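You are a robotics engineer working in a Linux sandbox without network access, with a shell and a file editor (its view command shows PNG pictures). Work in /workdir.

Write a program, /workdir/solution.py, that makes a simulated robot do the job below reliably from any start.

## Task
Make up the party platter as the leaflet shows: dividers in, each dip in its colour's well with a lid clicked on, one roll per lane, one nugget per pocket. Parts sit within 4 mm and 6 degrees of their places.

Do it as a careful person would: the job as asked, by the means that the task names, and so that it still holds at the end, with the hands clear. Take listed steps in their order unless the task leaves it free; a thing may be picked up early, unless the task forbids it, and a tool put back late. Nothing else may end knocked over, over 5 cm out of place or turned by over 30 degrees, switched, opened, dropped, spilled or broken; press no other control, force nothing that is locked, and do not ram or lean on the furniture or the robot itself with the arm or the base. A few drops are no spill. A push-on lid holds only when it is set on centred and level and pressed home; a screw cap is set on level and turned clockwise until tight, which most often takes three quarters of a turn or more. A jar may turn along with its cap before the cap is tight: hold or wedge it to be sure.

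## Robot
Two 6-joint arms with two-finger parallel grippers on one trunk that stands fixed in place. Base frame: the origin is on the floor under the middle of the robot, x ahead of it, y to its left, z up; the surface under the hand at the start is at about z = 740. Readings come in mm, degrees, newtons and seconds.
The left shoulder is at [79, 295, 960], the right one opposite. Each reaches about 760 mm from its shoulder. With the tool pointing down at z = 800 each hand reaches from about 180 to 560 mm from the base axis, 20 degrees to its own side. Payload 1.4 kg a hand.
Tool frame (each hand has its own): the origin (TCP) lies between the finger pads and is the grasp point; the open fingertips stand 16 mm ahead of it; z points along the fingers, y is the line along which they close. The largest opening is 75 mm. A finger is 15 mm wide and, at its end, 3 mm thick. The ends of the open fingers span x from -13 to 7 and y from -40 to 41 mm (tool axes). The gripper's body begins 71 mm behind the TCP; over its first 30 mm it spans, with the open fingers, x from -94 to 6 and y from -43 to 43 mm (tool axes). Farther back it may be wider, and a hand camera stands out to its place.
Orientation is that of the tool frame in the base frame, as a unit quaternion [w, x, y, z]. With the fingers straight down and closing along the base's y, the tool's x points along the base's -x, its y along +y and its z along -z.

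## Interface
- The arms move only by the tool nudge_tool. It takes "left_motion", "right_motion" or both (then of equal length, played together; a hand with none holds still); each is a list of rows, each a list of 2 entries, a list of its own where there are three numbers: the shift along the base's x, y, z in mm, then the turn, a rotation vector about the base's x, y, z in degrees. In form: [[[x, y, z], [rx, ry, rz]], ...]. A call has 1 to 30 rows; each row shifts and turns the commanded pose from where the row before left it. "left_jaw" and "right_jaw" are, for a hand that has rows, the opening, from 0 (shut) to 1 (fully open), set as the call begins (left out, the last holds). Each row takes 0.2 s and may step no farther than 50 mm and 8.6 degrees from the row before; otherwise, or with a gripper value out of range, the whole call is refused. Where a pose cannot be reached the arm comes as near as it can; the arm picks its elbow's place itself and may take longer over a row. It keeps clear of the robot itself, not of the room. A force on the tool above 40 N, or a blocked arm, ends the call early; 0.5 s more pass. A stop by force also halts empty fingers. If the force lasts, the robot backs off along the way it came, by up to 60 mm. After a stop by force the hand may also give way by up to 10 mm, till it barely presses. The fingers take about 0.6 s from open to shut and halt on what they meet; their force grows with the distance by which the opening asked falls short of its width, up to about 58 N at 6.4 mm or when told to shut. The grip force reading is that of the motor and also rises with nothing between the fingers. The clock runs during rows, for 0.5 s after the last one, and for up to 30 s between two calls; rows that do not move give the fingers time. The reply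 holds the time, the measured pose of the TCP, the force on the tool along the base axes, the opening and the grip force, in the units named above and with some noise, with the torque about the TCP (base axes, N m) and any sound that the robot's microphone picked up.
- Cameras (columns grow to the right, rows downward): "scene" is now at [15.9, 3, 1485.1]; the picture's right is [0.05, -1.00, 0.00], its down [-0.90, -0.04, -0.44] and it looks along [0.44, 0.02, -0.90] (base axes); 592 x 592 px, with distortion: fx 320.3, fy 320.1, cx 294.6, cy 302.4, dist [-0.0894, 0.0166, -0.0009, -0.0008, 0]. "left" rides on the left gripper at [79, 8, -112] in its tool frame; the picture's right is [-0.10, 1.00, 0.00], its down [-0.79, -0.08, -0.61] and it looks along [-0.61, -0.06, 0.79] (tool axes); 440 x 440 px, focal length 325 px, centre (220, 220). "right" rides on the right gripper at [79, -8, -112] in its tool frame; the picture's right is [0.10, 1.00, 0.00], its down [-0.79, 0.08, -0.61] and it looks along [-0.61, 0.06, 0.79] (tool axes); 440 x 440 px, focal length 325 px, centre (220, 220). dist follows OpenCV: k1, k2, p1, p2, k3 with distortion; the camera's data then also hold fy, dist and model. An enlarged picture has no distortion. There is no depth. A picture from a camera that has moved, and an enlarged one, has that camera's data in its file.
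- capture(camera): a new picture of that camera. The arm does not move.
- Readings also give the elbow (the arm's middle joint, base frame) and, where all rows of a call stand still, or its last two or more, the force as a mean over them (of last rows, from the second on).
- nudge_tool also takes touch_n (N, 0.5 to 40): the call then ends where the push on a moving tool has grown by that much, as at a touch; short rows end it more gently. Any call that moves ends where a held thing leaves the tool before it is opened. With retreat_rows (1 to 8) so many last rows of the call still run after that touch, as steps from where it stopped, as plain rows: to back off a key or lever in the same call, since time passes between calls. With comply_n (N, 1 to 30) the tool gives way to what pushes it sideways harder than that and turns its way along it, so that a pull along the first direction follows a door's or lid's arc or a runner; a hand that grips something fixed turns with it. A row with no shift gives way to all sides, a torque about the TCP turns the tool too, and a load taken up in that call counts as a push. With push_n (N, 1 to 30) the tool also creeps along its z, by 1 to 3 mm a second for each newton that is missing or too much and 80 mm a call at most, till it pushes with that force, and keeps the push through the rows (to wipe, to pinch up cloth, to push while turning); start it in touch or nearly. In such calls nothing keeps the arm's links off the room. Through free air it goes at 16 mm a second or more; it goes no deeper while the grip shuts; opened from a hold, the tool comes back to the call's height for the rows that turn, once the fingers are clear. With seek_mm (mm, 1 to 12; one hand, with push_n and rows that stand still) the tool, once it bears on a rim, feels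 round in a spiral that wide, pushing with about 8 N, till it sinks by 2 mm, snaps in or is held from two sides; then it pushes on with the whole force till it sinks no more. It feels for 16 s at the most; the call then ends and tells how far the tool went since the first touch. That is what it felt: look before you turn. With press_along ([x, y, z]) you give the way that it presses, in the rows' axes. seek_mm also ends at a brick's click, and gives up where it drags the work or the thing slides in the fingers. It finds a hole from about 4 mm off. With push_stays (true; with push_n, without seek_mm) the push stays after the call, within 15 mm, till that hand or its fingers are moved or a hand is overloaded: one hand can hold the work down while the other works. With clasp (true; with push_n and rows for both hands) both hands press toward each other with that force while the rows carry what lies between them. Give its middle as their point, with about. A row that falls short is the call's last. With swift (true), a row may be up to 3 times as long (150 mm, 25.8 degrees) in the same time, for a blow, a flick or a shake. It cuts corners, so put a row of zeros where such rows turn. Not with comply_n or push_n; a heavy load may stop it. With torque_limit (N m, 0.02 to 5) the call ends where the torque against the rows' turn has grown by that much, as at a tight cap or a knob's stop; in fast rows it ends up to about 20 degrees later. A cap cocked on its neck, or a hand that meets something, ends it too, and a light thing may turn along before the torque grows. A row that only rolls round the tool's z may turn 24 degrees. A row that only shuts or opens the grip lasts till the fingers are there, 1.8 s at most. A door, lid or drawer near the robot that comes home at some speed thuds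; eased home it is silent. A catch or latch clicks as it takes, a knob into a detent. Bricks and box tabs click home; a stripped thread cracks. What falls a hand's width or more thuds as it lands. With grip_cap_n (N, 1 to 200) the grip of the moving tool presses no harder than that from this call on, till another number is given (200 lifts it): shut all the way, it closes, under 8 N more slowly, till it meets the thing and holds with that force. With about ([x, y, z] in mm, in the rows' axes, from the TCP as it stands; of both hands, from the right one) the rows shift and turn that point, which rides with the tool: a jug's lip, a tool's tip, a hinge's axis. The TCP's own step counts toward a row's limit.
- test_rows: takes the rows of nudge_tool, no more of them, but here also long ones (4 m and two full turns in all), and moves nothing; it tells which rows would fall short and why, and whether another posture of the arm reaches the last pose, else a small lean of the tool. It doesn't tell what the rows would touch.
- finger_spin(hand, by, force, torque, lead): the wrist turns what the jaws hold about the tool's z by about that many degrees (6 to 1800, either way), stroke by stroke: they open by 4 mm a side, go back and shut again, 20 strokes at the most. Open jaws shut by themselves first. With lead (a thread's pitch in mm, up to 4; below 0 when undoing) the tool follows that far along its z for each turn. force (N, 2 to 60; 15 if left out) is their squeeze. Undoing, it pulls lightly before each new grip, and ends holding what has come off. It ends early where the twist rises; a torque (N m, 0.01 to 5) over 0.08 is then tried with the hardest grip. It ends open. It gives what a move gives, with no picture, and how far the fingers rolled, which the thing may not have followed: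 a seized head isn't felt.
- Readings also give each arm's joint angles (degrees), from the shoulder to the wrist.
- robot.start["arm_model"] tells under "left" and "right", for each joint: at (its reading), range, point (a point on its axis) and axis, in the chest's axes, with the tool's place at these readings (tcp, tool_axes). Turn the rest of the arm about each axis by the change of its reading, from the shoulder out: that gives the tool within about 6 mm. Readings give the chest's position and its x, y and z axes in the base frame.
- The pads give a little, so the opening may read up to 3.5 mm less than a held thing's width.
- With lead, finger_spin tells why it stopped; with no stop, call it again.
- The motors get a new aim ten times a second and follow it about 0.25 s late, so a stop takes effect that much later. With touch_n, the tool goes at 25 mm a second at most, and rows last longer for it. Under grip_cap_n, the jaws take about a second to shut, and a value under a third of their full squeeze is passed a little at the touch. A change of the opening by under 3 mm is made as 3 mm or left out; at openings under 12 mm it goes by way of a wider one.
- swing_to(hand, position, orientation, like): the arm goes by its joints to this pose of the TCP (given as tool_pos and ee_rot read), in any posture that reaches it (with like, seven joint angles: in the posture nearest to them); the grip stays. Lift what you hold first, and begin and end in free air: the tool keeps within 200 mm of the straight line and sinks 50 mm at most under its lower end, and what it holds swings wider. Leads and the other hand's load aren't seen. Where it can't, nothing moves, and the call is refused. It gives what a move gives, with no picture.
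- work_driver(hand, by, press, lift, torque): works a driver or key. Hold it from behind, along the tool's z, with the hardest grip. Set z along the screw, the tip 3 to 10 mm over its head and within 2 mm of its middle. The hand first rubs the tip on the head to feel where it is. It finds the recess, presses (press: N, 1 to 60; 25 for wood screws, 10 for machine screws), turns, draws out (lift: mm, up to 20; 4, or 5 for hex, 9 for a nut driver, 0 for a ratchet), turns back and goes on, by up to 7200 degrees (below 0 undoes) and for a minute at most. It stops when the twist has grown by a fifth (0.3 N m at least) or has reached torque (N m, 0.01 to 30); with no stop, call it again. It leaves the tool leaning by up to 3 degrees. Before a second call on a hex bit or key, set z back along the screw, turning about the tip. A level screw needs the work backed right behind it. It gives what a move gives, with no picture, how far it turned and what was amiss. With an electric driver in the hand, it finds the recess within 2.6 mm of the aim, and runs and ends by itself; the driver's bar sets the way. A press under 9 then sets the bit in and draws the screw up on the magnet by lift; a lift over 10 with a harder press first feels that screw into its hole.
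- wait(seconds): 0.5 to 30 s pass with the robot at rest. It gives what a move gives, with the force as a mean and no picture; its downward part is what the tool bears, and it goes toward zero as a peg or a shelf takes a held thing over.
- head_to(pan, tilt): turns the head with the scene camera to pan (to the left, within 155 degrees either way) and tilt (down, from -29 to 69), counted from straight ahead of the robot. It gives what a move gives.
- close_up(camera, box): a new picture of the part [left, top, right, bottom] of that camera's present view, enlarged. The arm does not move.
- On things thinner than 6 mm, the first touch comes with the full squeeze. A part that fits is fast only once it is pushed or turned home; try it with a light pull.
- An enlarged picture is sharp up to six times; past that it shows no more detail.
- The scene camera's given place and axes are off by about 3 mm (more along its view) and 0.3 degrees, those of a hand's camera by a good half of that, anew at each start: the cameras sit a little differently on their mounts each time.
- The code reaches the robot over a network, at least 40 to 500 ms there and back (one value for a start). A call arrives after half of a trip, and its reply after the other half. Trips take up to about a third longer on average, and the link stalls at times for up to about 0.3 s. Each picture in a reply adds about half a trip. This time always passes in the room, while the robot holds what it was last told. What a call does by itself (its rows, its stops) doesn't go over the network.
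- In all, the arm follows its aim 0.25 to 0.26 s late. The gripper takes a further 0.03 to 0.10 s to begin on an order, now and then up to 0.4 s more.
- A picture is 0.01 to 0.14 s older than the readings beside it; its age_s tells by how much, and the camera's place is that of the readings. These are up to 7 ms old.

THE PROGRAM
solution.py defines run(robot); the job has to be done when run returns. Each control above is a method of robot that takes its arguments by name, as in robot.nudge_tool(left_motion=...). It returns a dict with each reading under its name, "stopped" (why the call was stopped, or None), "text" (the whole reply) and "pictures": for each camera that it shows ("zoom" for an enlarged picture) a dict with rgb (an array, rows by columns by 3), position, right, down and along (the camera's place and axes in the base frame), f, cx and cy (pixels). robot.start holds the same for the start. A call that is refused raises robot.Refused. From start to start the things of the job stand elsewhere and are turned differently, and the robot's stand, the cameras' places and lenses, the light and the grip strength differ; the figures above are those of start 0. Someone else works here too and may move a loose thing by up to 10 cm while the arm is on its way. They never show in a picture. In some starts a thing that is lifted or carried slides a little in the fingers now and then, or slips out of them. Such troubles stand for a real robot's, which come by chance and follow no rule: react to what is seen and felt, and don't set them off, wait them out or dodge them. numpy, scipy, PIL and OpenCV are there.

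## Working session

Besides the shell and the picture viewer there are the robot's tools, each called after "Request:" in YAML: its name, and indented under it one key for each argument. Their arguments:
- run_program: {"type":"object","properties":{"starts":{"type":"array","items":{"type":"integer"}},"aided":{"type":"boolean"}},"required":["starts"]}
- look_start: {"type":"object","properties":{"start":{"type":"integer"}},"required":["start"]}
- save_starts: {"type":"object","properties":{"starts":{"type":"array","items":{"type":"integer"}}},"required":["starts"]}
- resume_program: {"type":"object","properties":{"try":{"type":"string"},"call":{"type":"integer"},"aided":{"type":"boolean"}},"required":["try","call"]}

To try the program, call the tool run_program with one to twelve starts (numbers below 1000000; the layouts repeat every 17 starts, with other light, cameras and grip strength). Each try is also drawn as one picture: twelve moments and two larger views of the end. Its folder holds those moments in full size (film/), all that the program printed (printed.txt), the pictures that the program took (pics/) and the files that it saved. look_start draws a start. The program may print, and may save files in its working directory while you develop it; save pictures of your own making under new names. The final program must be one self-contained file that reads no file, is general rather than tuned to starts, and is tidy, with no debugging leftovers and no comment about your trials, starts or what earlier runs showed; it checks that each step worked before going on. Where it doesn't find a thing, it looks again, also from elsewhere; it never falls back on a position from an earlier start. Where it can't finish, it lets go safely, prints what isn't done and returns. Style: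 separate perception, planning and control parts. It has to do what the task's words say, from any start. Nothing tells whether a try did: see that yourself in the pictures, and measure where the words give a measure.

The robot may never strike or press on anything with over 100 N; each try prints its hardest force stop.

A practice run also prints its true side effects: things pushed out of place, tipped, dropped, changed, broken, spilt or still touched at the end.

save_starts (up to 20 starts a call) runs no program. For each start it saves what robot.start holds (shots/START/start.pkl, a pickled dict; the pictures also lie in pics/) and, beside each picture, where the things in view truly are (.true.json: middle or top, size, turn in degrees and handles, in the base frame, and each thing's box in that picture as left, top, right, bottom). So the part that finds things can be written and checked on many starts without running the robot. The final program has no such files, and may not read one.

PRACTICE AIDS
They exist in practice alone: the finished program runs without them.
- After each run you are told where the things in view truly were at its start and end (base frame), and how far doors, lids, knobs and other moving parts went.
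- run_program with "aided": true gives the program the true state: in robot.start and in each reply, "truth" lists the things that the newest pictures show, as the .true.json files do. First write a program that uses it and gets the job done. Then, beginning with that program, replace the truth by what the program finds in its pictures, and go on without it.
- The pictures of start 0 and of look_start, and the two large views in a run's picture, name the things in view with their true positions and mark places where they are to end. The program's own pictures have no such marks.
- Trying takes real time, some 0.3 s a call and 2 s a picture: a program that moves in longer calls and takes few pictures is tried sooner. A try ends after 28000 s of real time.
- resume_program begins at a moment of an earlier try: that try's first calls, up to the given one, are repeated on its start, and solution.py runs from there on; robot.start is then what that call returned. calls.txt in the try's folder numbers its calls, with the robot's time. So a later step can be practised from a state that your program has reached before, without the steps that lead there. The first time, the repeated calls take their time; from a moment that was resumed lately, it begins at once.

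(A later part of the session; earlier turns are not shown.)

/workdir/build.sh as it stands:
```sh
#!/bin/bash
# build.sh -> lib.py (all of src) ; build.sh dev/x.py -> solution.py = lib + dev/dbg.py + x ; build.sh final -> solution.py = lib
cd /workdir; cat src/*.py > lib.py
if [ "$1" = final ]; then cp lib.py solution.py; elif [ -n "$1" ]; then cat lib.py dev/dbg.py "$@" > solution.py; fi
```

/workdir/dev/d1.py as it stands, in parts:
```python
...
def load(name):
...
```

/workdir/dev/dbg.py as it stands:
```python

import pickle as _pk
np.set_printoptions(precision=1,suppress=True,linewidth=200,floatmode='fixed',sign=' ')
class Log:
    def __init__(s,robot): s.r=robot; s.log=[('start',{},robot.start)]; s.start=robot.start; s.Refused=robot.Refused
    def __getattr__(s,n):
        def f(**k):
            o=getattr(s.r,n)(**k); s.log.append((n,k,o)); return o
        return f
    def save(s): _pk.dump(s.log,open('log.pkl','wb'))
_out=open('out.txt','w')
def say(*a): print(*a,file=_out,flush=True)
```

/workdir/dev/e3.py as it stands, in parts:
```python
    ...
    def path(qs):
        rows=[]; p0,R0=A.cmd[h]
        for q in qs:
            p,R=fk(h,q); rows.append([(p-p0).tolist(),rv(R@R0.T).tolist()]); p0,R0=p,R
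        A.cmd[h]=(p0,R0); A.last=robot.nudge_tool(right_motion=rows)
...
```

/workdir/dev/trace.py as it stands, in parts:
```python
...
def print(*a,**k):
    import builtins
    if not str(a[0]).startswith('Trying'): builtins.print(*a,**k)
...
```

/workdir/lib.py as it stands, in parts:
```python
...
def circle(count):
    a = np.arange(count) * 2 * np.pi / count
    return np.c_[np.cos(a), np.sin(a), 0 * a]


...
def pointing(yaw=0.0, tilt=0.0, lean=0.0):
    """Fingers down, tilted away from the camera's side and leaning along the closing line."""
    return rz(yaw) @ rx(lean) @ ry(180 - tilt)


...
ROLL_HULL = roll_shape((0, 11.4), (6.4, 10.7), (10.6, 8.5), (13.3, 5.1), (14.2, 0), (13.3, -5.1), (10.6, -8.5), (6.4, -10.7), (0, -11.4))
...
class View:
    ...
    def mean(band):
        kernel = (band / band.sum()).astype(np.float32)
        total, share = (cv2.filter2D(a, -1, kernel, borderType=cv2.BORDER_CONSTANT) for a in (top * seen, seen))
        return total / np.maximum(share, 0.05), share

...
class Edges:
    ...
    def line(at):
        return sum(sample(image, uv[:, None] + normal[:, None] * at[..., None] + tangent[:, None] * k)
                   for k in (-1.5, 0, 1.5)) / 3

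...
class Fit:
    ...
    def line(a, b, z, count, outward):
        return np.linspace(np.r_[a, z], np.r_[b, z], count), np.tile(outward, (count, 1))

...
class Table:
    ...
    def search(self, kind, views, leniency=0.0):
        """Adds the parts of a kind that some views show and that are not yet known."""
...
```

```bash
cd /workdir; cat dev/r.py dev/trace.py; cat dev/x3.py; cat dev/s.sh dev/u.sh; head -30 runs/031*/out.txt | head -40
```

```text
import sys; sys.path[:0]=['/workdir/dev','/workdir']
from w import *
class FakeRobot:
    def __init__(s,start): s.start=start
class Run:
    def __init__(s,name):
        import glob; d=glob.glob('/workdir/runs/%s*'%name)[0]; s.dir=d
        s.log=pickle.load(open(d+'/log.pkl','rb')); s.dev=pickle.load(open(d+'/dev.pkl','rb')); s.views={v[0]:v for v in s.dev['views']}
    def at(s,n):
        _,cam,st,cov,parts,replies=s.views[n]
        c=Calibration(); c.state=st.copy(); c.covariance=cov.copy(); T=Table(c); T.boards,T.leaflet,T.clips,hues=s.dev['world']
        T.parts=[Part(KINDS[k],p,h) for k,p,h in parts]
        for p,h in zip(T.places,hues): p.hue=h
        arms={h:Arm(FakeRobot(replies[h]),h,c) for h in SIDE}
        pics=s.log[n][2]['pictures']; pic=pics['zoom'] if 'zoom' in pics else pics[cam]
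        return T,Cameras(None,arms,T).view(cam,pic),arms
def crop(v,centre,edges,mask=None,r=42,size=300,reach=1.2,img=None,gain=1):
    u=v.project(centre); s=v.scale(centre)*r; k=size/(2*s)
    img=v.rgb if img is None else img
    M=np.array([[k,0,size/2-k*(u[0]-.5)],[0,k,size/2-k*(u[1]-.5)]]); im=(cv2.warpAffine(img.astype(np.float32),M,(size,size),flags=cv2.INTER_CUBIC)*gain).clip(0,255).astype(np.uint8).copy()
    if im.ndim==2: im=np.dstack([im]*3).copy()
    for e in edges:
        if not len(e.points): continue
        o,vis,f=find_edges(v,e,reach,mask); uv=(v.project(e.points)-u)*k+size/2
        for a,b,c,d in zip(uv,o,vis,f): cv2.circle(im,tuple(int(x) for x in a),1,(0,255,0) if d and abs(b)<.9 else (255,0,0) if c else (0,0,255),-1)
    return im
def nearest(T,xy,kind=None): return min([p for p in T.parts if kind in(None,p.kind)],key=lambda p:norm(p.centre[:2]-xy))

# ---- development tracing
import time as _t, traceback as _tb
def _desc(m):
    R=m.grip[:3,:3]; lean=np.degrees(np.arcsin(R[2,1])); tilt=np.degrees(np.arctan2(-R[2,0],-R[2,2])); yaw=np.degrees(np.arctan2(-R[0,1],R[1,1]))
    return '%s %s(%d,%d)->(%d,%d)%s c%.1f y%d t%d l%d a%d g%d/%d/%d'%(m.hand[0],m.part.kind.name,*m.part.centre[:2],*m.goal[:2,3],'' if m.place else '*',m.cost,round(yaw),round(tilt),round(lean),m.grip[0,3]*(m.part.kind in(ROLL,DIVIDER)),m.width,m.pick_gap,m.release_gap)
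def _wrap(cls,name,before=None,after=None):
    f=getattr(cls,name)
    def g(*a,**k):
        c=before(*a,**k) if before else None
        o=f(*a,**k)
        if after: after(o,c,*a,**k)
        return o
    setattr(cls,name,g)
_S={'lag':[],'fits':[],'n':0}
def _n(): return '#%d'%(len(_S['log'].log)-1)
def _tr(part):
    L=_S['log'].log; tr=next((o['truth'] for _,_,o in L[::-1][:3] if o.get('truth')),None)
    if not tr: return ''
    c=[t for t in tr if part.kind.name in t['name'] and norm(np.array(t['centre'])-part.centre)<25]
    if not c: return ''
    t=min(c,key=lambda t:norm(np.array(t['centre'])-part.centre))
    return 'ERR %s yaw %.0f tilt %s'%(part.centre-t['centre'],0 if part.kind.round else wrap(heading(part.pose)-t['yaw']-90*(part.kind is DIVIDER),180),t['tilt'])
def _ap(o,c,s,m): say('  seen',_n(),difference(m.part.pose,c),_S['fit'],_tr(m.part))
def _ab(s,m): say(_n(),'t%d'%s.arms[m.hand].reply['t'],'MOVE',_desc(m)); return m.part.pose
_wrap(Hands,'approach',_ab,_ap)
_fp=fit_part
def fit_part(kind,views,expected,doubt,start=None,reach=5.0):
    f=_fp(kind,views,expected,doubt,start,reach); _S['lastfit']=(kind.name,f.matched,f.visible); return f
def _loc(o,c,s,part,views,reach=6,likely=None):
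    if reach==9 or _S.get('want') is part: _S['fit']=(o.matched,o.visible)
_wrap(Table,'locate',None,_loc)
def _si(o,c,s,v): say('  sight',_n(),v.camera,o,_S['pf'],difference(v.pose,c)[:3]) if not o or _S.get('v') else None
_pf=fit_platter
def fit_platter(*a,**k): f=_pf(*a,**k); _S['pf']=(f.matched,f.visible); return f
_wrap(Table,'sight',lambda s,v:v.pose,_si)
_wrap(Hands,'weigh_up_load',lambda s,p:s.load.held,lambda o,c,s,p:say('  held',_n(),difference(s.load.held,c),_S['lastfit'],'platter',_S.get('pf'),_tr(s.load.move.part)))
def _cd(s,*a): _S['cd']=len(_S['log'].log)
_wrap(Arm,'come_down',_cd,lambda o,c,s,goal,*a:say('  down',_n(),len(_S['log'].log)-_S['cd'],'miss',difference(s.pose,goal),'' if o else 'JAM'))
_wrap(Arm,'shut',None,lambda o,c,s,force:say('  shut',s.gap,s.reply[s.hand+'_finger_force']))
_wrap(Arm,'set_gap',None,lambda o,c,s,gap:say('  gap short',_n(),gap,s.gap) if abs(gap-s.gap)>2 else None)
_wrap(Hands,'clear_tips',lambda s,arm,*a:(arm.pose,_n()),lambda o,c,s,arm,*a:say('  tips up',_n(),difference(arm.pose,c[0])[:3]) if _n()!=c[1] else None)
def print(*a,**k):
    import builtins
    if not str(a[0]).startswith('Trying'): builtins.print(*a,**k)
_wrap(Arm,'push_down',lambda s,f,**k:s.pose,lambda o,c,s,f,**k:say('  push',f,s.reply.get('heard'),difference(s.pose,c),s.reply[s.hand+'_contact_force'],s.reply['stopped'] or '',s.reply['text'].split('head pan')[1][20:] if k else ''))
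def _cp(o,c,s,m): say('  put',_n(),_S['fit'],difference(m.part.pose,s.table.goal(m.place) if m.place else m.goal)[:3],np.array(s.table.miss(m.part,m.place)) if m.place else '',_tr(m.part)); _S['want']=0
_wrap(Hands,'check_put',lambda s,m:_S.update(want=m.part),_cp)
_wrap(Job,'recover',lambda s,e:say(_n(),'SETBACK',e,_S.get('fit')))
_wrap(Job,'survey',None,lambda o,c,s:say(_n(),'survey',[len(s.table.parts_of(k)) for k,_ in LEAFLET_STEPS]))
_wrap(Hands,'look_at',None,lambda o,c,s,arm,t,*a:say(_n(),'look',arm.hand,t,bool(o)) if not o or _S.get('ready') else None)
def _rd(o,c,s): _S['ready']=1; say('ready',[len(s.table.parts_of(k)) for k,_ in LEAFLET_STEPS],'platter',s.calibration.state[30:],'offsets',s.calibration.state[9:12],s.calibration.state[21:24])
_wrap(Job,'get_ready',None,_rd)
_wrap(Table,'review',None,lambda o,c,s,v,p:say('  gone',_n(),[(q.kind.name,q.centre) for q in o]) if o else None)
def _fo(o,c,s,path,speed,gap=None,rest=2): _S['lag'].append((s.hand,c[0],np.array(path),s.joints,c[1],s.lead,speed,len(_S['log'].log)-1))
_wrap(Arm,'follow',lambda s,*a,**k:(s.joints,s.lead),_fo)
def _se(o,c,s,*a,**k):
    x={k:v for k,v in s.reply.items() if k.split('_')[0].split()[0] not in('left','right','chest','head','t','text','truth','pictures') and v}
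    if x: say('  reply',_n(),x)
_wrap(Arm,'send',None,_se)
def _cv(o,c,s,camera,picture): _S.setdefault('views',[]).append((len(_S['log'].log)-1,camera,s.table.calibration.state.copy(),s.table.calibration.covariance.copy(),[(p.kind.name,p.pose,p.hue) for p in s.table.parts],{h:a.reply for h,a in s.arms.items()}))
_wrap(Cameras,'view',None,_cv)
def _rp(s):
    T=s.table; _S['world']=(T.boards,T.leaflet,T.clips,[p.hue for p in T.places])
    say('END',_n(),'t',s.arms['left'].reply['t'],[(pl.kind.name[0],*np.round(T.miss(T.occupant(pl),pl),1).tolist()) if T.occupant(pl) else None for pl in T.places]); say('platter',s.calibration.state[30:])
_wrap(Job,'report',_rp)
_wrap(Job,'__init__',None,lambda o,c,s,r:_S.update(job=s))
_run=run
def run(robot):
    robot=_S['log']=Log(robot); t0=_t.time()
    try: _run(robot)
    except Exception: say(_tb.format_exc()); print('CRASH',_tb.format_exc()[-600:])
    finally:
        T=_S['job'].table; say('real %.0f s'%(_t.time()-t0)); robot.save(); _pk.dump({'lag':_S['lag'],'views':_S.get('views'),'world':(T.boards,T.leaflet,T.clips,[p.hue for p in T.places])},open('dev.pkl','wb'))
def run(robot):
    job=Job(robot); job.get_ready(); T=job.table; H=job.hands
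    ways=[(1,),(2,),(4,),(1,3),(1.5,)]; used=[]; rng=np.random.default_rng(1)
    for _ in range(6):
        P=Planner(T)
        ms=[m for m in (P.direct(p,p.pose,p.pose,9) for p in T.parts_of(ROLL) if p not in used) if m]
        if not ms: continue
        m=min(ms,key=lambda m:m.cost); used.append(m.part); arm=job.arms[m.hand]; part=m.part
        try:
            H.approach(m); Planner(T).still_possible(m)
            tool,tips=part.pose@m.grip,[[0,0,FINGER_TIP]]
            arm.set_gap(m.pick_gap)
            arm.come_down(tool,way_out(tool),part.corners[:,2].max()-apply(tool,tips)[0,2],tips,2)
            def go(rows,gap,**k):
                if gap is not None: k[arm.hand+'_jaw']=gap/75
                arm.call([arm.STILL]*rows,**k)
                return arm.gap,arm.reply[arm.hand+'_finger_force'],int(bool(arm.reply['stopped']))
            for rep in range(150):
                w=ways[rng.integers(len(ways))]; g=arm.gap
                r=[go(8 if i==0 else 5,0,grip_cap_n=c) for i,c in enumerate(w)]
                say('R',len(used),rep,'>'.join(map(str,w)),g,*[v for x in r for v in x])
                if r[-1][0]<14: break
                go(2,rng.uniform(32,40))
            go(5,m.pick_gap)
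            arm.back_off(hovering(tool,part.corners[:,2].min()))
        except Setback as e: say('setback',e)
#!/bin/bash
# short view of a run's trace: moves and anything unusual
grep -v "^  seen\|^  shut\|^  push 12\|^  held\|^  down.*] $\|look" runs/$1*/out.txt | sed 's/ERR.*//' | cut -c1-${2:-150} | awk '/MOVE/{printf "\n%s",$0; next} /^  put/{printf " => %s %s", $(NF-1), $NF; next} /push.*snap/{printf " snap"; next} {printf "\n%s",$0}'; echo
#!/bin/bash
# only the unusual moves of a run
dev/s.sh $1 ${2:-150} | grep -v "tips up.*\] *$" | awk '/MOVE/ && !/\*/ { c=$6; sub(/c/,"",c); if ($0 ~ /=>/ && $(NF-1-($NF=="snap"))+0<2.8 && $(NF-($NF=="snap"))+0<4) next } /tips up.*=>/ {if ($(NF-1-($NF=="snap"))+0<2.8 && $(NF-($NF=="snap"))+0<4) next} {print}'
==> runs/031_start24/out.txt <==
R 1 0 4 43.0 25.0 2.5 0
R 1 1 4 40.0 24.8 3.4 0
R 1 2 1.5 32.8 26.2 1.1 0
R 1 3 1.5 34.2 24.1 4.2 0
R 1 4 2 35.0 25.7 2.1 0
R 1 5 1.5 35.5 26.0 1.9 0
R 1 6 1 36.0 26.4 2.0 0
R 1 7 1 38.2 26.5 1.0 0
R 1 8 1.5 36.6 26.9 1.1 0
R 1 9 2 38.8 26.2 1.4 0
R 1 10 1 34.2 27.4 0.4 0
R 1 11 4 33.3 25.2 3.0 0
R 1 12 1.5 35.0 26.4 1.7 0
R 1 13 2 34.3 24.1 4.0 0
R 1 14 1 38.2 24.8 3.3 0
R 1 15 2 35.9 23.8 4.8 0
R 1 16 1>3 39.8 27.0 1.4 0 23.8 4.8 0
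R 1 17 1.5 37.7 24.5 3.6 0
R 1 18 1.5 36.6 26.7 1.2 0
R 1 19 2 33.7 23.1 6.0 0
R 1 20 4 40.1 25.0 3.4 0
R 1 21 4 33.0 24.8 3.3 0
R 1 22 4 36.9 22.8 7.1 0
R 1 23 1>3 36.7 26.9 1.3 0 22.8 7.4 0
R 1 24 4 39.8 24.7 3.7 0
R 1 25 1 36.7 24.5 3.8 0
R 1 26 2 35.4 25.8 1.9 0
R 1 27 1 36.9 27.0 1.2 0
R 1 28 2 39.1 26.4 1.8 0
R 1 29 4 34.3 23.1 6.2 0

==> runs/031_start35/out.txt <==
R 1 0 4 42.9 25.1 3.2 0
R 1 1 4 39.9 24.7 3.7 0
R 1 2 1.5 32.7 26.2 1.7 0
R 1 3 1.5 34.2 23.9 4.0 0
R 1 4 2 35.0 24.7 3.7 0
R 1 5 1.5 35.7 26.2 1.5 0
R 1 6 1 36.1 26.2 1.2 0
```

```bash
cd /workdir; cat > dev/x3c.py <<'E'
import glob,sys,numpy as np,cv2
pts=[]
for n,d in enumerate(sorted(glob.glob('/workdir/runs/031*'))):
    rows=[l.split() for l in open(d+'/out.txt') if l.startswith('R')]
    for k in sorted({r[1] for r in rows}):
        rs=[r for r in rows if r[1]==k]; g0=np.array([float(r[-3])+float(r[-2])/1.6 for r in rs])
        first=np.median(g0[:5]); cnt=0
        for i,r in enumerate(rs):
            if np.median(g0[max(0,i-3):i+1])<first-.9 and i>2: break
            pts.append((1 if r[3]=='1>3' else float(r[3]),float(r[4]),float(r[5]),float(r[6]),n)); cnt+=1
            if min(float(r[5]),float(r[-3]))<22: break
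        print(d[-8:],k,cnt,'g0 %.1f'%first)
P=np.array(pts)
im=np.full((800,1200,3),255,np.uint8); col=[(255,0,0),(0,150,0),(0,0,255),(0,150,200),(150,0,150)]
for j,c in enumerate((1,1.5,2,4)):
    Q=P[(P[:,0]==c)]; ox,oy=(j%2)*600+30,(j//2)*400+30
    for y in range(0,9): cv2.line(im,(ox,oy+y*40),(ox+540,oy+y*40),(220,220,220)); cv2.putText(im,str(28-y),(ox-22,oy+y*40+4),0,.4,(0,0,0))
    for x in range(0,4): cv2.line(im,(ox+x*180,oy),(ox+x*180,oy+320),(220,220,220)); cv2.putText(im,str(x),(ox+x*180,oy+340),0,.4,(0,0,0))
    cv2.putText(im,'cap %g'%c,(ox,oy-10),0,.6,(0,0,0))
    for _,s,g,f,n in Q: cv2.circle(im,(int(ox+(s%3)*180),int(oy+(28-g)*40)),2,col[int(n)],-1)
cv2.imwrite('/workdir/tmp/a.png',im)
E
python3 dev/x3c.py
```

```text
_start24 1 44 g0 26.9
_start24 2 9 g0 27.2
_start24 3 12 g0 26.7
_start24 4 11 g0 27.4
_start24 5 19 g0 26.7
_start24 6 22 g0 27.1
_start35 1 17 g0 27.0
_start35 2 23 g0 26.2
_start35 3 18 g0 26.9
_start35 4 40 g0 26.8
_start35 6 10 g0 26.9
_start36 1 19 g0 27.0
_start36 2 23 g0 27.0
_start36 3 26 g0 26.8
_start36 5 41 g0 27.0
_start36 6 7 g0 26.8
_start44 1 23 g0 26.9
_start44 3 41 g0 26.8
_start44 4 5 g0 27.0
_start44 5 29 g0 27.1
_start44 6 13 g0 27.2
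_start50 1 24 g0 27.0
_start50 2 5 g0 27.2
_start50 3 57 g0 27.0
_start50 4 39 g0 26.8
_start50 5 13 g0 27.0
_start50 6 35 g0 27.3
```

View /workdir/tmp/a.png

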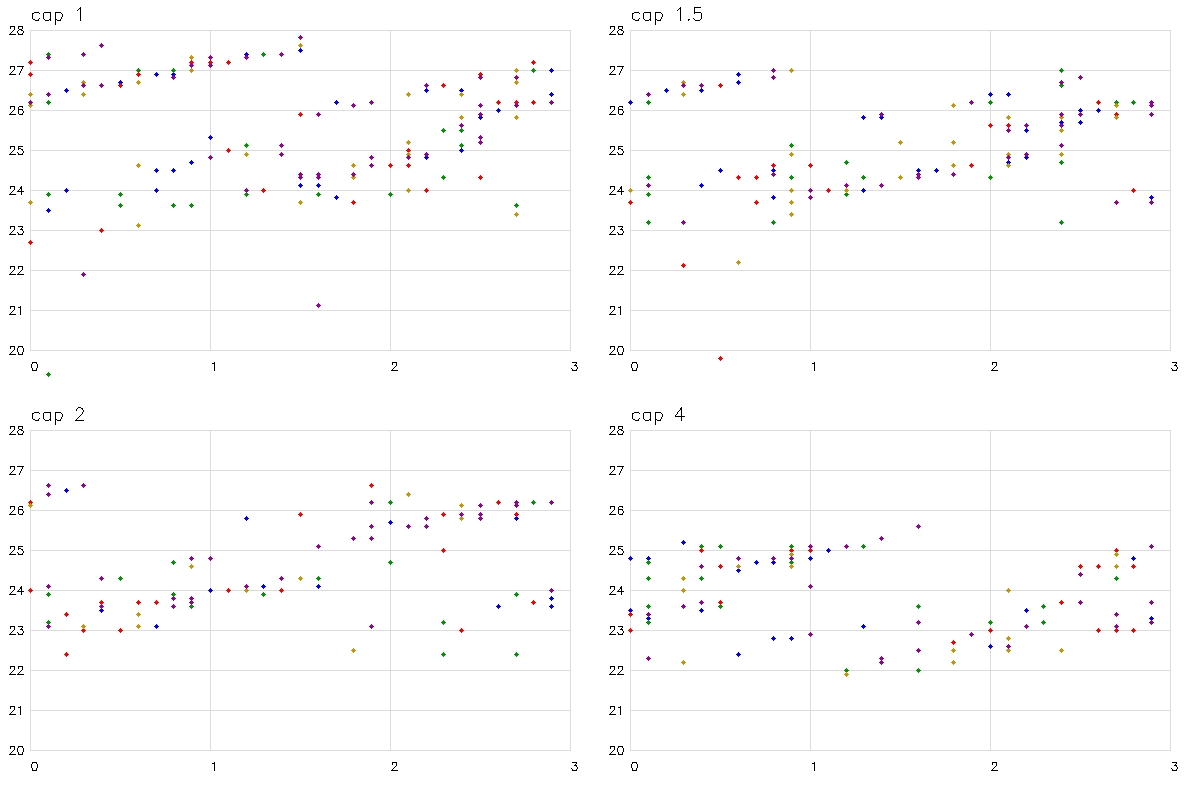

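```bash
cd /workdir; cat > dev/x5.py <<'E'
import glob,sys,re,numpy as np,collections
D=collections.defaultdict(list)
for run in sys.argv[1:]:
  for d in sorted(glob.glob('/workdir/runs/%s*'%run)):
    m=None
    for l in open(d+'/out.txt'):
        if 'MOVE' in l: m=re.search(r'MOVE (\w) (\w+).* y(\S+) t(\S+) l(\S+) a(\S+) g(\d+)/(\d+)/(\d+)',l)
        if l.startswith('  shut') and m and m[2]=='roll':
            g,f=map(float,l.split()[1:3]); D[abs(int(m[5])),int(m[7])].append((g+f/1.6,g,f,int(m[8]),int(m[4])))
for k in sorted(D):
    a=np.array(D[k]); print(k,len(a),'g0 %.2f sd %.2f'%(a[:,0].mean(),a[:,0].std()),'gap',np.percentile(a[:,1],[0,10,50,90,100]).round(1),'f',np.percentile(a[:,2],[0,50,100]).round(1),collections.Counter(a[:,3].astype(int).tolist()))
E
python3 dev/x5.py 024 025 026 027; python3 - <<'E'
import sys; sys.path[:0]=['/workdir']
import subprocess; subprocess.run(['./build.sh'],cwd='/workdir')
from lib import *
for l in range(0,43,6): print(l, np.ptp(pointing(0,0,l)[:,1]@ROLL_HULL.T).round(2))
E
```

```text
(0, 28) 191 g0 26.68 sd 0.37 gap [21.7 22.4 23.2 24.9 25.3] f [1.9 5.2 7.6] Counter({43: 163, 33: 16, 37: 12})
(6, 28) 28 g0 26.13 sd 1.08 gap [17.9 22.1 22.8 24.6 25.2] f [2.9 5.7 6.8] Counter({43: 18, 33: 6, 37: 4})
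(12, 28) 8 g0 26.23 sd 0.41 gap [21.7 21.8 22.8 24.4 24.5] f [2.7 5.7 6.8] Counter({43: 8})
0 28.4
6 28.24
12 28.14
18 28.45
24 28.45
30 28.14
36 27.52
42 27.13
```

```bash
cd /workdir; cat > dev/x6.py <<'E'
import glob,sys,re,pickle,numpy as np,collections,cv2
pts=[]
for run in sys.argv[1:]:
  for d in sorted(glob.glob('/workdir/runs/%s*'%run)):
    L=pickle.load(open(d+'/log.pkl','rb')); last={}
    for name,k,o in L:
        if not isinstance(o,dict): continue
        if name=='nudge_tool' and k.get('grip_cap_n') in (4,1.5,2,1.8,1.2):
            h='left' if 'left_motion' in k else 'right'
            pts.append((last[h],o[h+'_finger_gap'],o[h+'_finger_force']))
        for h in('left','right'):
            if h+'_finger_gap' in o: last[h]=o[h+'_finger_gap']
P=np.array(pts); print(len(P))
for s in np.unique(P[:,0].round(1)):
    Q=P[P[:,0].round(1)==s]; print(s,len(Q),np.sort(Q[:,1]).tolist() if len(Q)<25 else np.percentile(Q[:,1],range(0,101,10)).round(1))
E
python3 dev/x6.py 026 027; grep -h "^R . 0 " runs/031*/out.txt | head -40
```

```text
139
32.0 1 [23.1]
32.5 2 [22.7, 23.0]
32.6 1 [22.7]
32.8 1 [23.2]
32.9 1 [23.4]
33.0 1 [21.8]
33.3 2 [20.6, 22.1]
33.5 1 [22.4]
33.6 2 [22.7, 23.5]
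33.7 1 [17.9]
33.8 2 [22.9, 24.8]
34.0 1 [21.7]
36.7 1 [22.3]
36.8 1 [22.3]
37.0 3 [22.0, 23.0, 24.9]
37.3 1 [21.8]
37.5 1 [23.0]
42.5 10 [22.3, 22.3, 22.4, 22.4, 23.5, 23.6, 23.6, 23.6, 24.4, 25.2]
42.6 18 [21.7, 22.3, 22.4, 22.7, 22.7, 22.8, 23.5, 23.5, 23.6, 23.7, 23.9, 24.4, 24.6, 24.6, 24.6, 24.6, 24.6, 24.6]
42.7 21 [21.9, 22.0, 22.2, 22.4, 22.6, 22.6, 22.6, 22.7, 22.7, 22.8, 22.8, 23.6, 23.6, 23.7, 23.8, 23.8, 23.8, 24.4, 24.6, 24.8, 24.8]
42.8 22 [22.3, 22.4, 22.5, 22.6, 22.6, 22.7, 22.7, 22.7, 22.7, 22.8, 23.0, 23.1, 23.7, 24.6, 24.6, 24.8, 24.8, 24.8, 24.8, 24.8, 24.8, 24.9]
42.9 9 [22.4, 22.7, 22.9, 24.6, 24.9, 24.9, 24.9, 24.9, 24.9]
43.0 15 [22.6, 22.7, 22.8, 22.8, 22.8, 23.0, 23.1, 23.1, 23.1, 24.8, 24.8, 25.0, 25.0, 25.2, 25.2]
43.1 3 [22.7, 23.0, 23.0]
43.2 6 [22.9, 22.9, 23.0, 23.1, 25.2, 25.2]
43.3 4 [22.9, 23.0, 23.0, 25.0]
43.4 6 [22.7, 22.9, 23.0, 23.0, 23.1, 23.2]
43.5 1 [23.0]
43.7 1 [23.2]
R 1 0 4 43.0 25.0 2.5 0
R 2 0 1>3 42.8 24.5 3.3 0 24.5 4.3 0
R 3 0 2 42.8 23.8 4.7 0
R 4 0 2 43.2 25.8 1.6 0
R 5 0 1.5 43.2 24.7 3.1 0
R 6 0 1.5 42.5 24.5 4.0 0
R 1 0 4 42.9 25.1 3.2 0
R 2 0 1>3 42.6 27.0 1.2 0 22.4 6.4 0
R 3 0 1 42.6 27.0 1.3 0
R 4 0 1.5 43.3 24.3 3.7 0
R 6 0 1.5 42.9 24.3 3.2 0
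R 1 0 4 42.9 25.0 3.0 0
R 2 0 1.5 42.9 23.4 5.7 0
R 3 0 1.5 43.2 24.0 4.5 0
R 5 0 2 43.5 25.9 1.9 0
R 6 0 1 43.5 25.9 1.8 0
R 1 0 4 42.9 24.9 2.8 0
R 3 0 1>3 42.6 24.6 3.7 0 24.6 3.5 0
R 4 0 1.5 42.9 24.9 3.3 0
R 5 0 1.5 42.9 27.0 1.5 0
R 6 0 2 42.9 23.7 4.4 0
R 1 0 4 43.0 22.9 6.9 0
R 2 0 1>3 43.4 25.1 3.0 0 25.1 3.6 0
R 3 0 2 43.0 24.8 2.9 0
R 4 0 4 43.2 25.1 2.7 0
R 5 0 1.5 42.8 27.0 1.2 0
R 6 0 1>3 43.0 27.1 1.1 0 23.1 6.3 0
```

```bash
cd /workdir; cat dev/ed.py; dev/s.sh 028_start39 170 | grep -n "" | sed -n '1,200p' | grep -n "nugget\|SETBACK\|survey\|gone" | head -50
```

```text
def sub(f,a,b,c=1):
    import glob
    f=glob.glob('/workdir/src/%s*'%f)[0] if '/' not in f else f
    s=open(f).read(); assert a in s,(f,a); open(f,'w').write(s.replace(a,b,c))
2:2:#32 survey [2, 3, 3, 5, 5]
6:6:#111 survey [2, 3, 3, 6, 6]
10:10:#189 survey [2, 3, 3, 6, 6]
15:15:#309 survey [2, 3, 3, 6, 6]
17:17:#321 SETBACK the left arm was stopped: stopped in row 4 (left hand): the held thing left the tool; the commanded pose is now the measured one (113, 123)
18:18:#326 survey [2, 3, 3, 6, 6]
21:21:#363 SETBACK the left arm was stopped: stopped in row 6 (left hand): the held thing left the tool; the commanded pose is now the measured one (118, 123)
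22:22:#368 survey [2, 3, 3, 6, 6]
24:24:#380 SETBACK the left arm was stopped: stopped in row 6 (left hand): the held thing left the tool; the commanded pose is now the measured one (119, 124)
25:25:#385 survey [2, 3, 3, 6, 6]
33:33:#501 SETBACK the left arm was stopped: stopped in row 4 (left hand): the held thing left the tool; the commanded pose is now the measured one (114, 123)
34:34:#506 survey [2, 3, 3, 6, 6]
37:37:#562 survey [2, 3, 3, 6, 6]
38:38:#562 t1267 MOVE l nugget(469,346)->(420,-85) c2.9 y0 t30 l0 a0 g35/51/45
40:40:#587 t1397 MOVE l nugget(362,308)->(342,-85) c1.7 y0 t10 l0 a0 g35/51/45
42:42:#616 t1335 MOVE r nugget(342,-85)->(343,-86) c1.7 y0 t0 l0 a0 g35/45/45 => 2.0 3.6]
43:43:#642 t1474 MOVE l nugget(304,296)->(264,-88) c1.1 y180 t0 l0 a0 g35/51/45 => 1.1 0.6]
44:44:#669 t1597 MOVE l nugget(558,335)->(419,-27) c1.9 y180 t20 l0 a0 g35/51/45 => 1.7 1.4]
45:45:#697 t1663 MOVE l nugget(246,300)->(341,-28) c1.4 y180 t0 l0 a0 g35/51/45 => 0.6 0.8]
46:46:#722 t1724 MOVE l nugget(188,289)->(263,-29) c10.9 y75 t-20 l0 a0 g49/64/58
47:47:#734 SETBACK the left arm was stopped: stopped in row 13 (left hand): the held thing left the tool; the commanded pose is now the measured one (71, 73)
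48:48:#740 survey [2, 3, 3, 6, 6]
49:49:#740 t1764 MOVE l nugget(191,276)->(325,300)* c8.5 y-150 t-20 l0 a0 g40/55/49
50:50:#742 SETBACK the nugget is not where it was (43, 72)
51:51:#746 survey [2, 3, 3, 6, 6]
52:52:#746 t1780 MOVE l nugget(191,279)->(200,337)* c16.2 y60 t-45 l-46 a0 g0/0/0
53:53:#748 SETBACK the nugget is not where it was (37, 75)
54:54:#752 survey [2, 3, 3, 6, 6]
55:55:#752 t1795 MOVE l nugget(191,279)->(212,254)* c16.5 y120 t-45 l56 a0 g0/0/0
56:56:#754 t1804 MOVE l nugget(187,275)->(325,300)* c10.3 y-150 t-20 l-7 a0 g39/55/49
57:57:#756 SETBACK the nugget is not where it was (36, 67)
58:58:#760 survey [2, 3, 3, 6, 6]
59:59:#760 t1818 MOVE l nugget(191,276)->(325,300)* c8.9 y-150 t-20 l0 a0 g40/55/49
60:60:#762 SETBACK the nugget is not where it was (39, 72)
61:61:#766 survey [2, 3, 3, 6, 6]
62:62:#766 t1833 MOVE l nugget(191,279)->(200,337)* c16.6 y60 t-45 l-51 a0 g0/0/0
63:63:#768 t1842 MOVE l nugget(192,272)->(212,311)* c12.5 y-135 t-45 l-56 a0 g0/0/0
64:64:#770 SETBACK the nugget is not where it was (39, 73)
65:65:#774 survey [2, 3, 3, 6, 6]
66:66:#774 t1853 MOVE l nugget(191,276)->(325,275)* c9.0 y-150 t-20 l0 a0 g40/55/49
67:67:#776 SETBACK the nugget is not where it was (41, 72)
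68:68:#780 survey [2, 3, 3, 6, 6]
69:69:#780 t1868 MOVE l nugget(191,279)->(207,248)* c17.2 y105 t-45 l56 a0 g0/0/0
70:70:#782 SETBACK the nugget is not where it was (42, 71)
71:71:#786 survey [2, 3, 3, 6, 6]
72:72:#786 t1882 MOVE l nugget(191,279)->(200,337)* c16.3 y60 t-45 l-46 a0 g0/0/0
73:73:#788 SETBACK the nugget is not where it was (37, 74)
74:74:#792 survey [2, 3, 3, 6, 6]
75:75:#792 t1897 MOVE l nugget(191,279)->(207,248)* c16.8 y105 t-45 l56 a0 g0/0/0
76:76:#794 SETBACK the nugget is not where it was (39, 71)
```

```bash
cd /workdir; cat src/55_sight* src/60_table*
```

```text
# ======================================================================================
# Perception: the parts, the boards and the leaflet
# ======================================================================================

def hue(view):
    return wrap(cv2.cvtColor(smooth(view.rgb, 0.8), cv2.COLOR_RGB2HSV)[..., 0] - 20) + 20


def golden(view):
    return ramp(view.layer(hue), 14, 20) * ramp(view.layer(hue), 43, 38)


def crust(view):
    return ramp(view.layer(colourfulness), 0.36, 0.48) * golden(view)


def sauce(view):
    return ramp(view.layer(colourfulness), 0.32, 0.46) * (1 - golden(view)) * (view.layer(hue) < 75)


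def browning(view):
    rgb = smooth(view.rgb, 0.8)
    return (rgb[..., 0] - rgb[..., 2]) / (rgb.max(2) + 12)


def greenness(view):
    rgb = smooth(view.rgb, 0.7)
    return rgb[..., 1] - np.maximum(rgb[..., 0], rgb[..., 2])


def bright_green(view):
    """Brightest on a divider's top edge; its faces are darker, or mirror what is near."""
    return np.maximum(view.layer(greenness), 0) * smooth(view.rgb[..., 1], 0.7) / 150


def green(view):
    """Even all over a divider, so that it falls off at its outline."""
    return ramp(view.layer(greenness) / (smooth(view.rgb[..., 1], 0.7) + 25), 0.03, 0.2)


def whiteness(view):
    return np.log(smooth(view.rgb.min(2), 0.6) + 20)


def hue_at(view, points):
    """The hue of the colourful ones among some points."""
    uv = view.project(points)[None]
    weight = sample(view.layer(colourfulness), uv)[0] ** 4 * view.clear(uv[0]) + 1e-9
    at = np.clip(uv[0], 0, np.array(view.covered.shape[::-1]) - 1).astype(int)
    return float(np.angle(weight @ np.exp(1j * DEG * view.layer(hue)[at[:, 1], at[:, 0]])) / DEG)


def ring_edges(view, pose, radius, z, side, layer, least):
    ring = circle(60)
    points, outward = apply(pose, ring * radius + UP * z), ring @ pose[:3, :3].T
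    return Edges(points, across(view, points, np.cross(pose[:3, 2], outward), outward * side), layer, least)


def divider_edges(view, pose):
    """The stripe of the top edge, and the outline of the ends: upright from the side, else a corner."""
    (length, width, height), (along, sideways, upward) = DIVIDER_RIDGE, pose[:3, :3].T
    ridge = apply(pose, np.linspace((4 - length, 0, height), (length - 4, 0, height), 40))
    m = across(view, ridge, along, sideways)
    stripe = width * (m @ sideways) * view.focal[0] / np.maximum(view.local(ridge)[:, 2], 20)
    edges, eye = [Edges(ridge, m, bright_green, 2, stripe, swells=False)], apply(inverse(pose), view.eye)
    for x in (-length, length):
        near = -1 if eye[0] / x > 1 else 1
        if abs(eye[1]) > 0.4 * eye[2]:
            tangent, end = upward, [(x, near * width * np.sign(eye[1]), z) for z in (-4.5, -1.5, 1.5, 4.5)]
        else:
            tangent, end = sideways, [(x, y, height if near > 0 else -DIVIDER.half[2]) for y in (-0.5, 0.5)]
        end = apply(pose, end)
        edges.append(Edges(end, across(view, end, tangent, along * x), green, 0.1, weight=2.0, farther=2.0))
    return edges


def cup_edges(view, pose):
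    """The border of the sauce or of the lip in front of it, the pale lip's outline, and a lifted cup's foot."""
    border, lip = (ring_edges(view, pose, radius, z, 1, colourfulness, 0.04)
                   for radius, z in ((SAUCE_RADIUS, SAUCE_LEVEL), (CUP_LIP[0], CUP.half[2])))
    hidden = ((border.points - lip.points) * lip.outward).sum(1) > 0
    border.points[hidden] = lip.points[hidden]
    edges = [border, replace(ring_edges(view, pose, CUP_LIP[1], CUP.half[2], 1, whiteness, 0.08), sure=False)]
    if pose[2, 3] > TABLE + 2 * RIM_TOP:
        points, outward = silhouette(view, apply(pose, CUP.hull), 1.5)
        low = apply(inverse(pose), points)[:, 2] < 4
        edges.append(Edges(points[low], outward[low], redness_of_light, 10, sure=False))
    return edges


def part_edges(view, kind, pose):
    if kind is DIVIDER:
        return divider_edges(view, pose)
    if kind is LID:
        return [ring_edges(view, pose, radius, LID.half[2], side, whiteness, 0.03)
                for radius, side in ((LID.half[0], 1), (LID_INNER, -1))]
    if kind is CUP:
        return cup_edges(view, pose)
    return [Edges(*silhouette(view, apply(pose, kind.outline), 2.0), browning, 0.04)]


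# How far a part may lie from where it is expected in the hand, along the tool's axes.
IN_HAND = {DIVIDER: spread([3, 1, 1.5], [1, 2, 1]), CUP: spread([3, 1.5, 1.5], [2, 4, 2]), LID: spread([3, 1.5, 1], [2, 3, 2]),
           ROLL: spread([4, 1.5, 1.5], [1.2, 1.2, 3]), NUGGET: spread([4, 2, 1.5], [4, 4, 8])}


def squashed(kind, direction, amount):
    """A soft kind as it looks when it has been squeezed along a direction."""
    across_grip = kind.outline @ direction
    share = amount / np.ptp(across_grip)
    return replace(kind, outline=(kind.outline - np.outer(across_grip, direction) * share) * [1 + share / 4, 1, 1])


def divider_slide(views, pose):
    """How far along its length a divider seems to lie from a pose that is right in all else."""
    along, slides = np.arange(-220, 221, 4), np.arange(-100, 101, 4)
    points, votes = apply(pose, np.outer(along, [1, 0, 0]) + UP * 8), np.zeros(len(along))
    for view, covered in views:
        uv = view.project(points)
        votes += (sample(view.layer(green), uv[None])[0] - 0.5) * (view.clear(uv, covered) & (view.local(points)[:, 2] > 20))
    return slides[np.argmax((abs(along - slides[:, None]) <= DIVIDER.half[0]) @ votes - abs(slides) / 40)]


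def fit_part(kind, views, expected, doubt, start=None, reach=5.0):
    """views: pairs of a view and the mask of what hides the part in it."""
    noise, swell = (0.8, 0.7) if kind.food else (0.45, 2.0 if kind is DIVIDER else 1e-3)
    reaches = np.geomspace(reach, 2.5 * noise, 4)

    def edges_at(pose):
        return [(view, edges, covered) for view, covered in views for edges in part_edges(view, kind, pose)]

    fit = fit_pose(edges_at, expected, doubt, reaches, noise, start, swell)
    if kind is DIVIDER and abs(slide := divider_slide(views, fit.pose)) > 6:
        start = shifted(fit.pose, slide * fit.pose[:3, 0])
        along = start[:3, 0] * ((start - expected)[:3, 3] @ start[:3, 0])
        slid = fit_pose(edges_at, shifted(expected, along), doubt, reaches, noise, start, swell)
        return max(fit, slid, key=lambda fit: fit.share)
    return fit


def table_grid(z, step):
    return ground_grid((130, -680), (860, 680), z, step)


def search_dividers(view, covered):
    grid = table_grid(TABLE + BOARD + DIVIDER.half[2], 2)
    top, seen = view.flatten(view.layer(greenness) / (view.rgb[..., 1] + 25), grid, covered)
    count, labels = cv2.connectedComponents(((top > 0.08) & seen).astype(np.uint8))
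    found = []
    for points in (grid[labels == k] for k in range(1, count)):
        if len(points) > 120:
            spreads, axes = np.linalg.eigh(np.cov(points[:, :2].T))
            length = np.sqrt(3 * spreads[1]) / DIVIDER.half[0]
            yaw = wrap(np.arctan2(axes[1, 1], axes[0, 1]) / DEG, 180)
            found.append((min(length, 1 / length), frame(points.mean(0), rz(yaw))))
    return found


def search_parts(view, kind, covered):
    """Rough poses at which parts of a kind may lie, each with a score up to about one."""
    def bands(points):
        radius = np.linalg.norm(points, axis=-1)
        if kind is LID:
            off = abs(radius - (LID.half[0] + LID_INNER) / 2)
            return off < 1.3, (off > 2.5) & (off < 5)
        outside = radius - SAUCE_RADIUS if kind is CUP else outside_box(points, kind.half, 6 if kind is ROLL else 15)
        return outside < -2, (outside > 3) & (outside < 9)

    if kind is DIVIDER:
        return search_dividers(view, covered)
    image, level, step = {LID: (4 * view.layer(whiteness), LID.half[2], 1), CUP: (1.4 * view.layer(sauce), SAUCE_LEVEL, 2)
                          }.get(kind, (view.layer(crust), 0, 2))
    yaws = [0] if kind.round else np.arange(0, 180, 6 if kind is ROLL else 15)
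    grid = table_grid(TABLE + BOARD + kind.half[2] + level, step)
    found = search_shape(view, image, grid, bands, kind.half[0] + 10, yaws, kind.count + 6, 1.7 * kind.half[1], covered)
    return [(score, shifted(pose, -UP * level)) for score, pose in found]


# ======================================================================================
# Perception: what is known of the table
# ======================================================================================

def within(pose, half, points):
    return outside_box(apply(inverse(pose), points), half) < 0


# For each kind: the least score of its outline in a search, and the least share of its edges that must be found.
CONVINCING = {DIVIDER: (0.6, 0.7), CUP: (0.35, 0.45), LID: (0.35, 0.55), ROLL: (0.8, 0.6), NUGGET: (0.8, 0.78)}


def convincing(kind, fit, leniency=0.0):
    return fit.visible >= 16 and fit.share > CONVINCING[kind][1] * (1 - leniency)


class Table:
    """The platter, the boards, the leaflet and every part that has been found."""
    MANY_POINTS = 30

    def __init__(self, calibration):
        self.calibration = calibration
        self.boards, self.leaflet, self.clips, self.parts = [], None, [], []
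        self.places = [Place.at(kind, spot) for kind, spots in LEAFLET_STEPS for spot in spots]

    # ---- where things are

    @property
    def platter(self):
        return self.calibration.platter()

    def goal(self, place):
        return self.platter @ place.pose

    def on_platter(self, pose):
        return bool(within(self.platter, PLATTER_HALF, pose[:3, 3]))

    def parts_of(self, kind):
        return [part for part in self.parts if part.kind is kind]

    def places_of(self, kind):
        return [place for place in self.places if place.kind is kind]

    def ground(self, points):
        """The height of the table, a board or the platter at some points."""
        on_board = np.any([within(board, BOARD_HALF, points) for board in self.boards], 0)
        relief = platter_relief(apply(inverse(self.platter), points))
        return TABLE + np.where(relief > 0, relief, BOARD * on_board)

    def suits(self, part, place):
        if part.kind is CUP:
            return place is min(self.places_of(CUP), key=lambda well: abs(wrap(well.hue - part.hue)))
        return part.kind is place.kind

    def miss(self, part, place):
        """How far a part is from a place: in mm and in degrees."""
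        off = inverse(self.goal(place)) @ part.pose
        turn = 0.0 if part.kind.round else abs(wrap(heading(off), 180))
        pitch = np.arcsin(min(abs(off[2, 0]), 1)) / DEG
        rise = max(off[2, 3] + abs(off[2, 0]) * DIVIDER.half[0] * (part.kind is DIVIDER), 0)
        return float(np.hypot(norm(off[:2, 3]), rise)), float(np.hypot(turn, slant(off) if part.kind.round else pitch))

    def occupant(self, place):
        """The part that lies at a place, however badly."""
        near = [part for part in self.parts_of(place.kind) if self.miss(part, place)[0] < 19]
        return min(near, key=lambda part: self.miss(part, place)[0], default=None)

    def settled(self, part):
        return any(self.occupant(place) is part and self.suits(part, place) for place in self.places_of(part.kind))

    def blocker(self, place):
        """The part that lies at a place or reaches into it."""
        def intrudes(part):
            points = apply(inverse(self.goal(place)) @ part.pose, surface(-0.8 * part.kind.half, 0.8 * part.kind.half, 6))
            return (outside_box(points, place.kind.half, min(place.kind.half[:2])) < 0).any() and not self.settled(part)

        return self.occupant(place) or next(filter(intrudes, self.parts), None)

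    def stacked(self, part, kind):
        """The lid on a cup, or the cup under a lid."""
        return next((other for other in self.parts_of(kind) if {kind, part.kind} == {CUP, LID}
                     and norm((other.centre - part.centre)[:2]) < 19), None)

    def resting(self, kind, pose):
        """The pose in which a part would lie still where it is, and the doubt about that."""
        level = frame(pose[:3, 3], rz(heading(pose)))
        for place in self.places_of(kind):
            way = self.goal(place)[:3, 3] - pose[:3, 3]
            if norm(way[:2]) < 15:
                height, tilt = {DIVIDER: (6, [1, 3]), LID: (2, [4, 4])}.get(kind, (0.7, [2, 2]))
                return shifted(level, UP * way[2]), spread([4, 4, height], [*tilt, 8])
        sole = apply(level, circle(72) * [*kind.sole, 0])
        heights = self.ground(sole)
        plane = linprog([0, 0, 1], A_ub=-np.c_[sole[:, :2] - pose[:2, 3], np.ones(72)], b_ub=-heights,
                        bounds=[(-0.4, 0.4), (-0.4, 0.4), (None, None)]).x
        centre = np.r_[pose[:2, 3], plane[2] + kind.half[2]]
        height, tilt = (0.5, 25 / kind.half[0]) if np.ptp(heights) < 1 else (1.5, 5.0)
        tipped = rot(np.arctan([plane[1], -plane[0], 0]) / DEG)
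        return frame(centre, tipped @ level[:3, :3]), spread([5, 5, height], [tilt, tilt, 9])

    def propped(self, kind, pose, angle):
        """The same for a part that leans at some angle on a step beside it."""
        level = frame(pose[:3, 3], rz(heading(pose)))
        around = circle(72) * (kind.half + 9) @ level[:3, :3].T
        heights = self.ground(pose[:3, 3] + around)
        R = rot(np.cross(unit((heights - heights.mean()) @ around), UP) * angle) @ level[:3, :3]
        return frame((*pose[:2, 3], heights.min() - (kind.hull @ R[2]).min()), R), spread([5, 5, 1.5], [6, 6, 9])

    # ---- the platter in a picture

    def sight(self, view):
        """Finds the platter in a view near where it is expected, and calibrates on it."""
        mask = view.covered.copy()
        for part in self.parts:
            view.cover(mask, part.corners, 1.5)
        expected, doubt = self.platter, self.calibration.doubt(view)
        wide = np.trace(doubt[:2, :2]) > 3 ** 2
        start = align_rings(view, expected) if wide and view.camera != "scene" else None
        fit = fit_platter(view, expected, doubt, mask, start, wide)
        if fit.share < 0.85 and not wide:
            looser = doubt + spread([4, 4, 0], [0, 0, 1])
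            nudged = max((fit_platter(view, expected, looser, mask, shifted(expected, shift))
                          for shift in combinations((-5, 0, 5), (-5, 0, 5), [0]).T), key=lambda fit: fit.matched)
            if nudged.matched > 1.2 * fit.matched and nudged.share > 0.7 and nudged.visible >= self.MANY_POINTS:
                self.calibration.loosen_platter(4, 1)
                fit, doubt = nudged, looser
        if fit.visible < self.MANY_POINTS or fit.share < 0.55:
            return False
        self.calibration.update(view, expected, doubt, fit)
        self.carry_along(expected)
        return True

    def sight_all(self, views):
        """Those of some views that show the platter, all placed to suit what they tell together."""
        found = [(view, inverse(self.platter) @ view.pose) for view in views if self.sight(view)]
        for view, relative in found:
            view.pose = self.platter @ relative
        return [view for view, _ in found]

    def carry_along(self, old_platter):
        for part in self.parts:
            if within(old_platter, PLATTER_HALF, part.centre):
                part.pose = self.platter @ inverse(old_platter) @ part.pose

    def read_ring_colours(self, view):
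        for place in self.places_of(CUP):
            ring = circle(24) * (RING_INNER + RING_OUTER) / 2 + (*place.pose[:2, 3], RING_TOP)
            place.hue = hue_at(view, apply(self.platter, ring))

    # ---- the parts in a picture

    def hiding(self, view, part):
        """The mask of what hides a part or looks like it."""
        lifted = part.corners[:, 2].min() > TABLE + RIM_TOP + 10
        mask, kind = (view.covered_by_robot if lifted else view.covered).copy(), part.kind
        for other in self.parts:
            nearer = view.local(other.centre)[2] < view.local(part.centre)[2] and other.corners[:, 2].max() > part.centre[2]
            alike = other.kind is kind or kind.food and (other.kind.food or other.kind is CUP)
            if other is not part and (alike or nearer) and other is not self.stacked(part, other.kind):
                view.cover(mask, other.corners, 1.5)
        for side in (-1, 1) if kind is DIVIDER else ():
            view.cover(mask, apply(self.platter, box((-3.2, -170, 0), (0, 170, RIM_TOP)) * [side, 1, 1] + [side * 125, 0, 0]))
        for well in WELLS if kind.food else ():
            view.cover(mask, apply(self.platter, circle(16) * RING_OUTER + (*well, RING_TOP)))
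        return mask

    def locate(self, part, views, reach=6.0, likely=None):
        """Fits a part that lies at rest near its known pose; a likely pose stands if it fits nearly as well."""
        masks = [(view, self.hiding(view, part)) for view in views]

        def fit_lying(lie, *how):
            fits = []
            for turn in (0, 180) if part.kind is NUGGET else (0,):
                first = fit_part(part.kind, masks, *lie(part.kind, part.pose @ frame(R=rz(turn)), *how), reach=reach)
                fits.append(fit_part(part.kind, masks, *lie(part.kind, first.pose, *how), first.pose, reach / 2))
            return max(fits, key=lambda fit: fit.share)

        best = fit_lying(self.resting)
        if part.kind is NUGGET and best.visible and best.share < 0.85 and not self.on_platter(part.pose):
            for fit in (fit_lying(self.propped, angle) for angle in (14, 32)):
                best = fit if fit.share > best.share + 0.08 and slant(fit.pose) > 8 else best
        if likely is None:
            return best
        kept = fit_part(part.kind, masks, likely, spread([0.7, 0.7, 0.5], [0.7, 0.7, 1.5]), reach=2.5)
        return kept if kept.matched > 0.9 * best.matched else best

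    def review(self, views, parts):
        """Looks at known parts again; gives those that are plainly not where they were.

        A hand's camera sees them at a slant, so small changes count only in the scene camera's views.
        """
        gone = []
        for part in parts:
            fits = [self.locate(part, [view], likely=part.pose) for view in views
                    if view.clear(view.project(part.corners)).any() and not self.stacked(part, LID)]
            good = [fit for fit in fits if convincing(part.kind, fit, 0.2)]
            if good:
                pose = max(good, key=lambda fit: fit.matched).pose
                if views[0].camera == "scene" or norm(pose[:3, 3] - part.centre) > 3:
                    part.pose = pose
            elif any(fit.visible >= self.MANY_POINTS for fit in fits):
                gone.append(part)
        return gone

    def forget(self, parts):
        self.parts = [part for part in self.parts if part not in parts]

    def around(self, part, distance):
        return [other for other in self.parts if other is not part and norm(other.centre - part.centre) < distance]

    def missing(self):
        return [kind for kind, _ in LEAFLET_STEPS if len(self.parts_of(kind)) < kind.count]

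    def search(self, kind, views, leniency=0.0):
        """Adds the parts of a kind that some views show and that are not yet known."""
        guesses = []
        for view in views:
            mask = view.covered.copy()
            for other in self.parts:
                if other.kind is kind or other.kind.food and kind.food:
                    view.cover(mask, other.corners)
            guesses += [(score, pose, view) for score, pose in search_parts(view, kind, mask)]
        for score, pose, view in sorted(guesses, key=lambda guess: -guess[0]):
            if score < CONVINCING[kind][0] * (1 - leniency) or len(self.parts_of(kind)) == kind.count:
                break
            drop = self.resting(kind, pose)[0][2, 3] - pose[2, 3]
            part = Part(kind, shifted(pose, (pose[:3, 3] - view.eye) * drop / (pose[2, 3] - view.eye[2])))
            if not self.taken(part):
                fit = self.locate(part, [view], 9)
                part.pose = fit.pose
                if fit.visible >= self.MANY_POINTS and convincing(kind, fit, leniency) and not self.taken(part):
                    part.hue = hue_at(view, apply(fit.pose, lathe((8, SAUCE_LEVEL), (18, SAUCE_LEVEL))))
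                    self.parts.append(part)

    def taken(self, part):
        """Whether what was found at a pose is already accounted for."""
        rivals = [other for other in self.parts if not (part.kind is LID and other.kind is CUP)]
        return any(within(other.pose, other.kind.half + 4, part.centre) for other in rivals)
```

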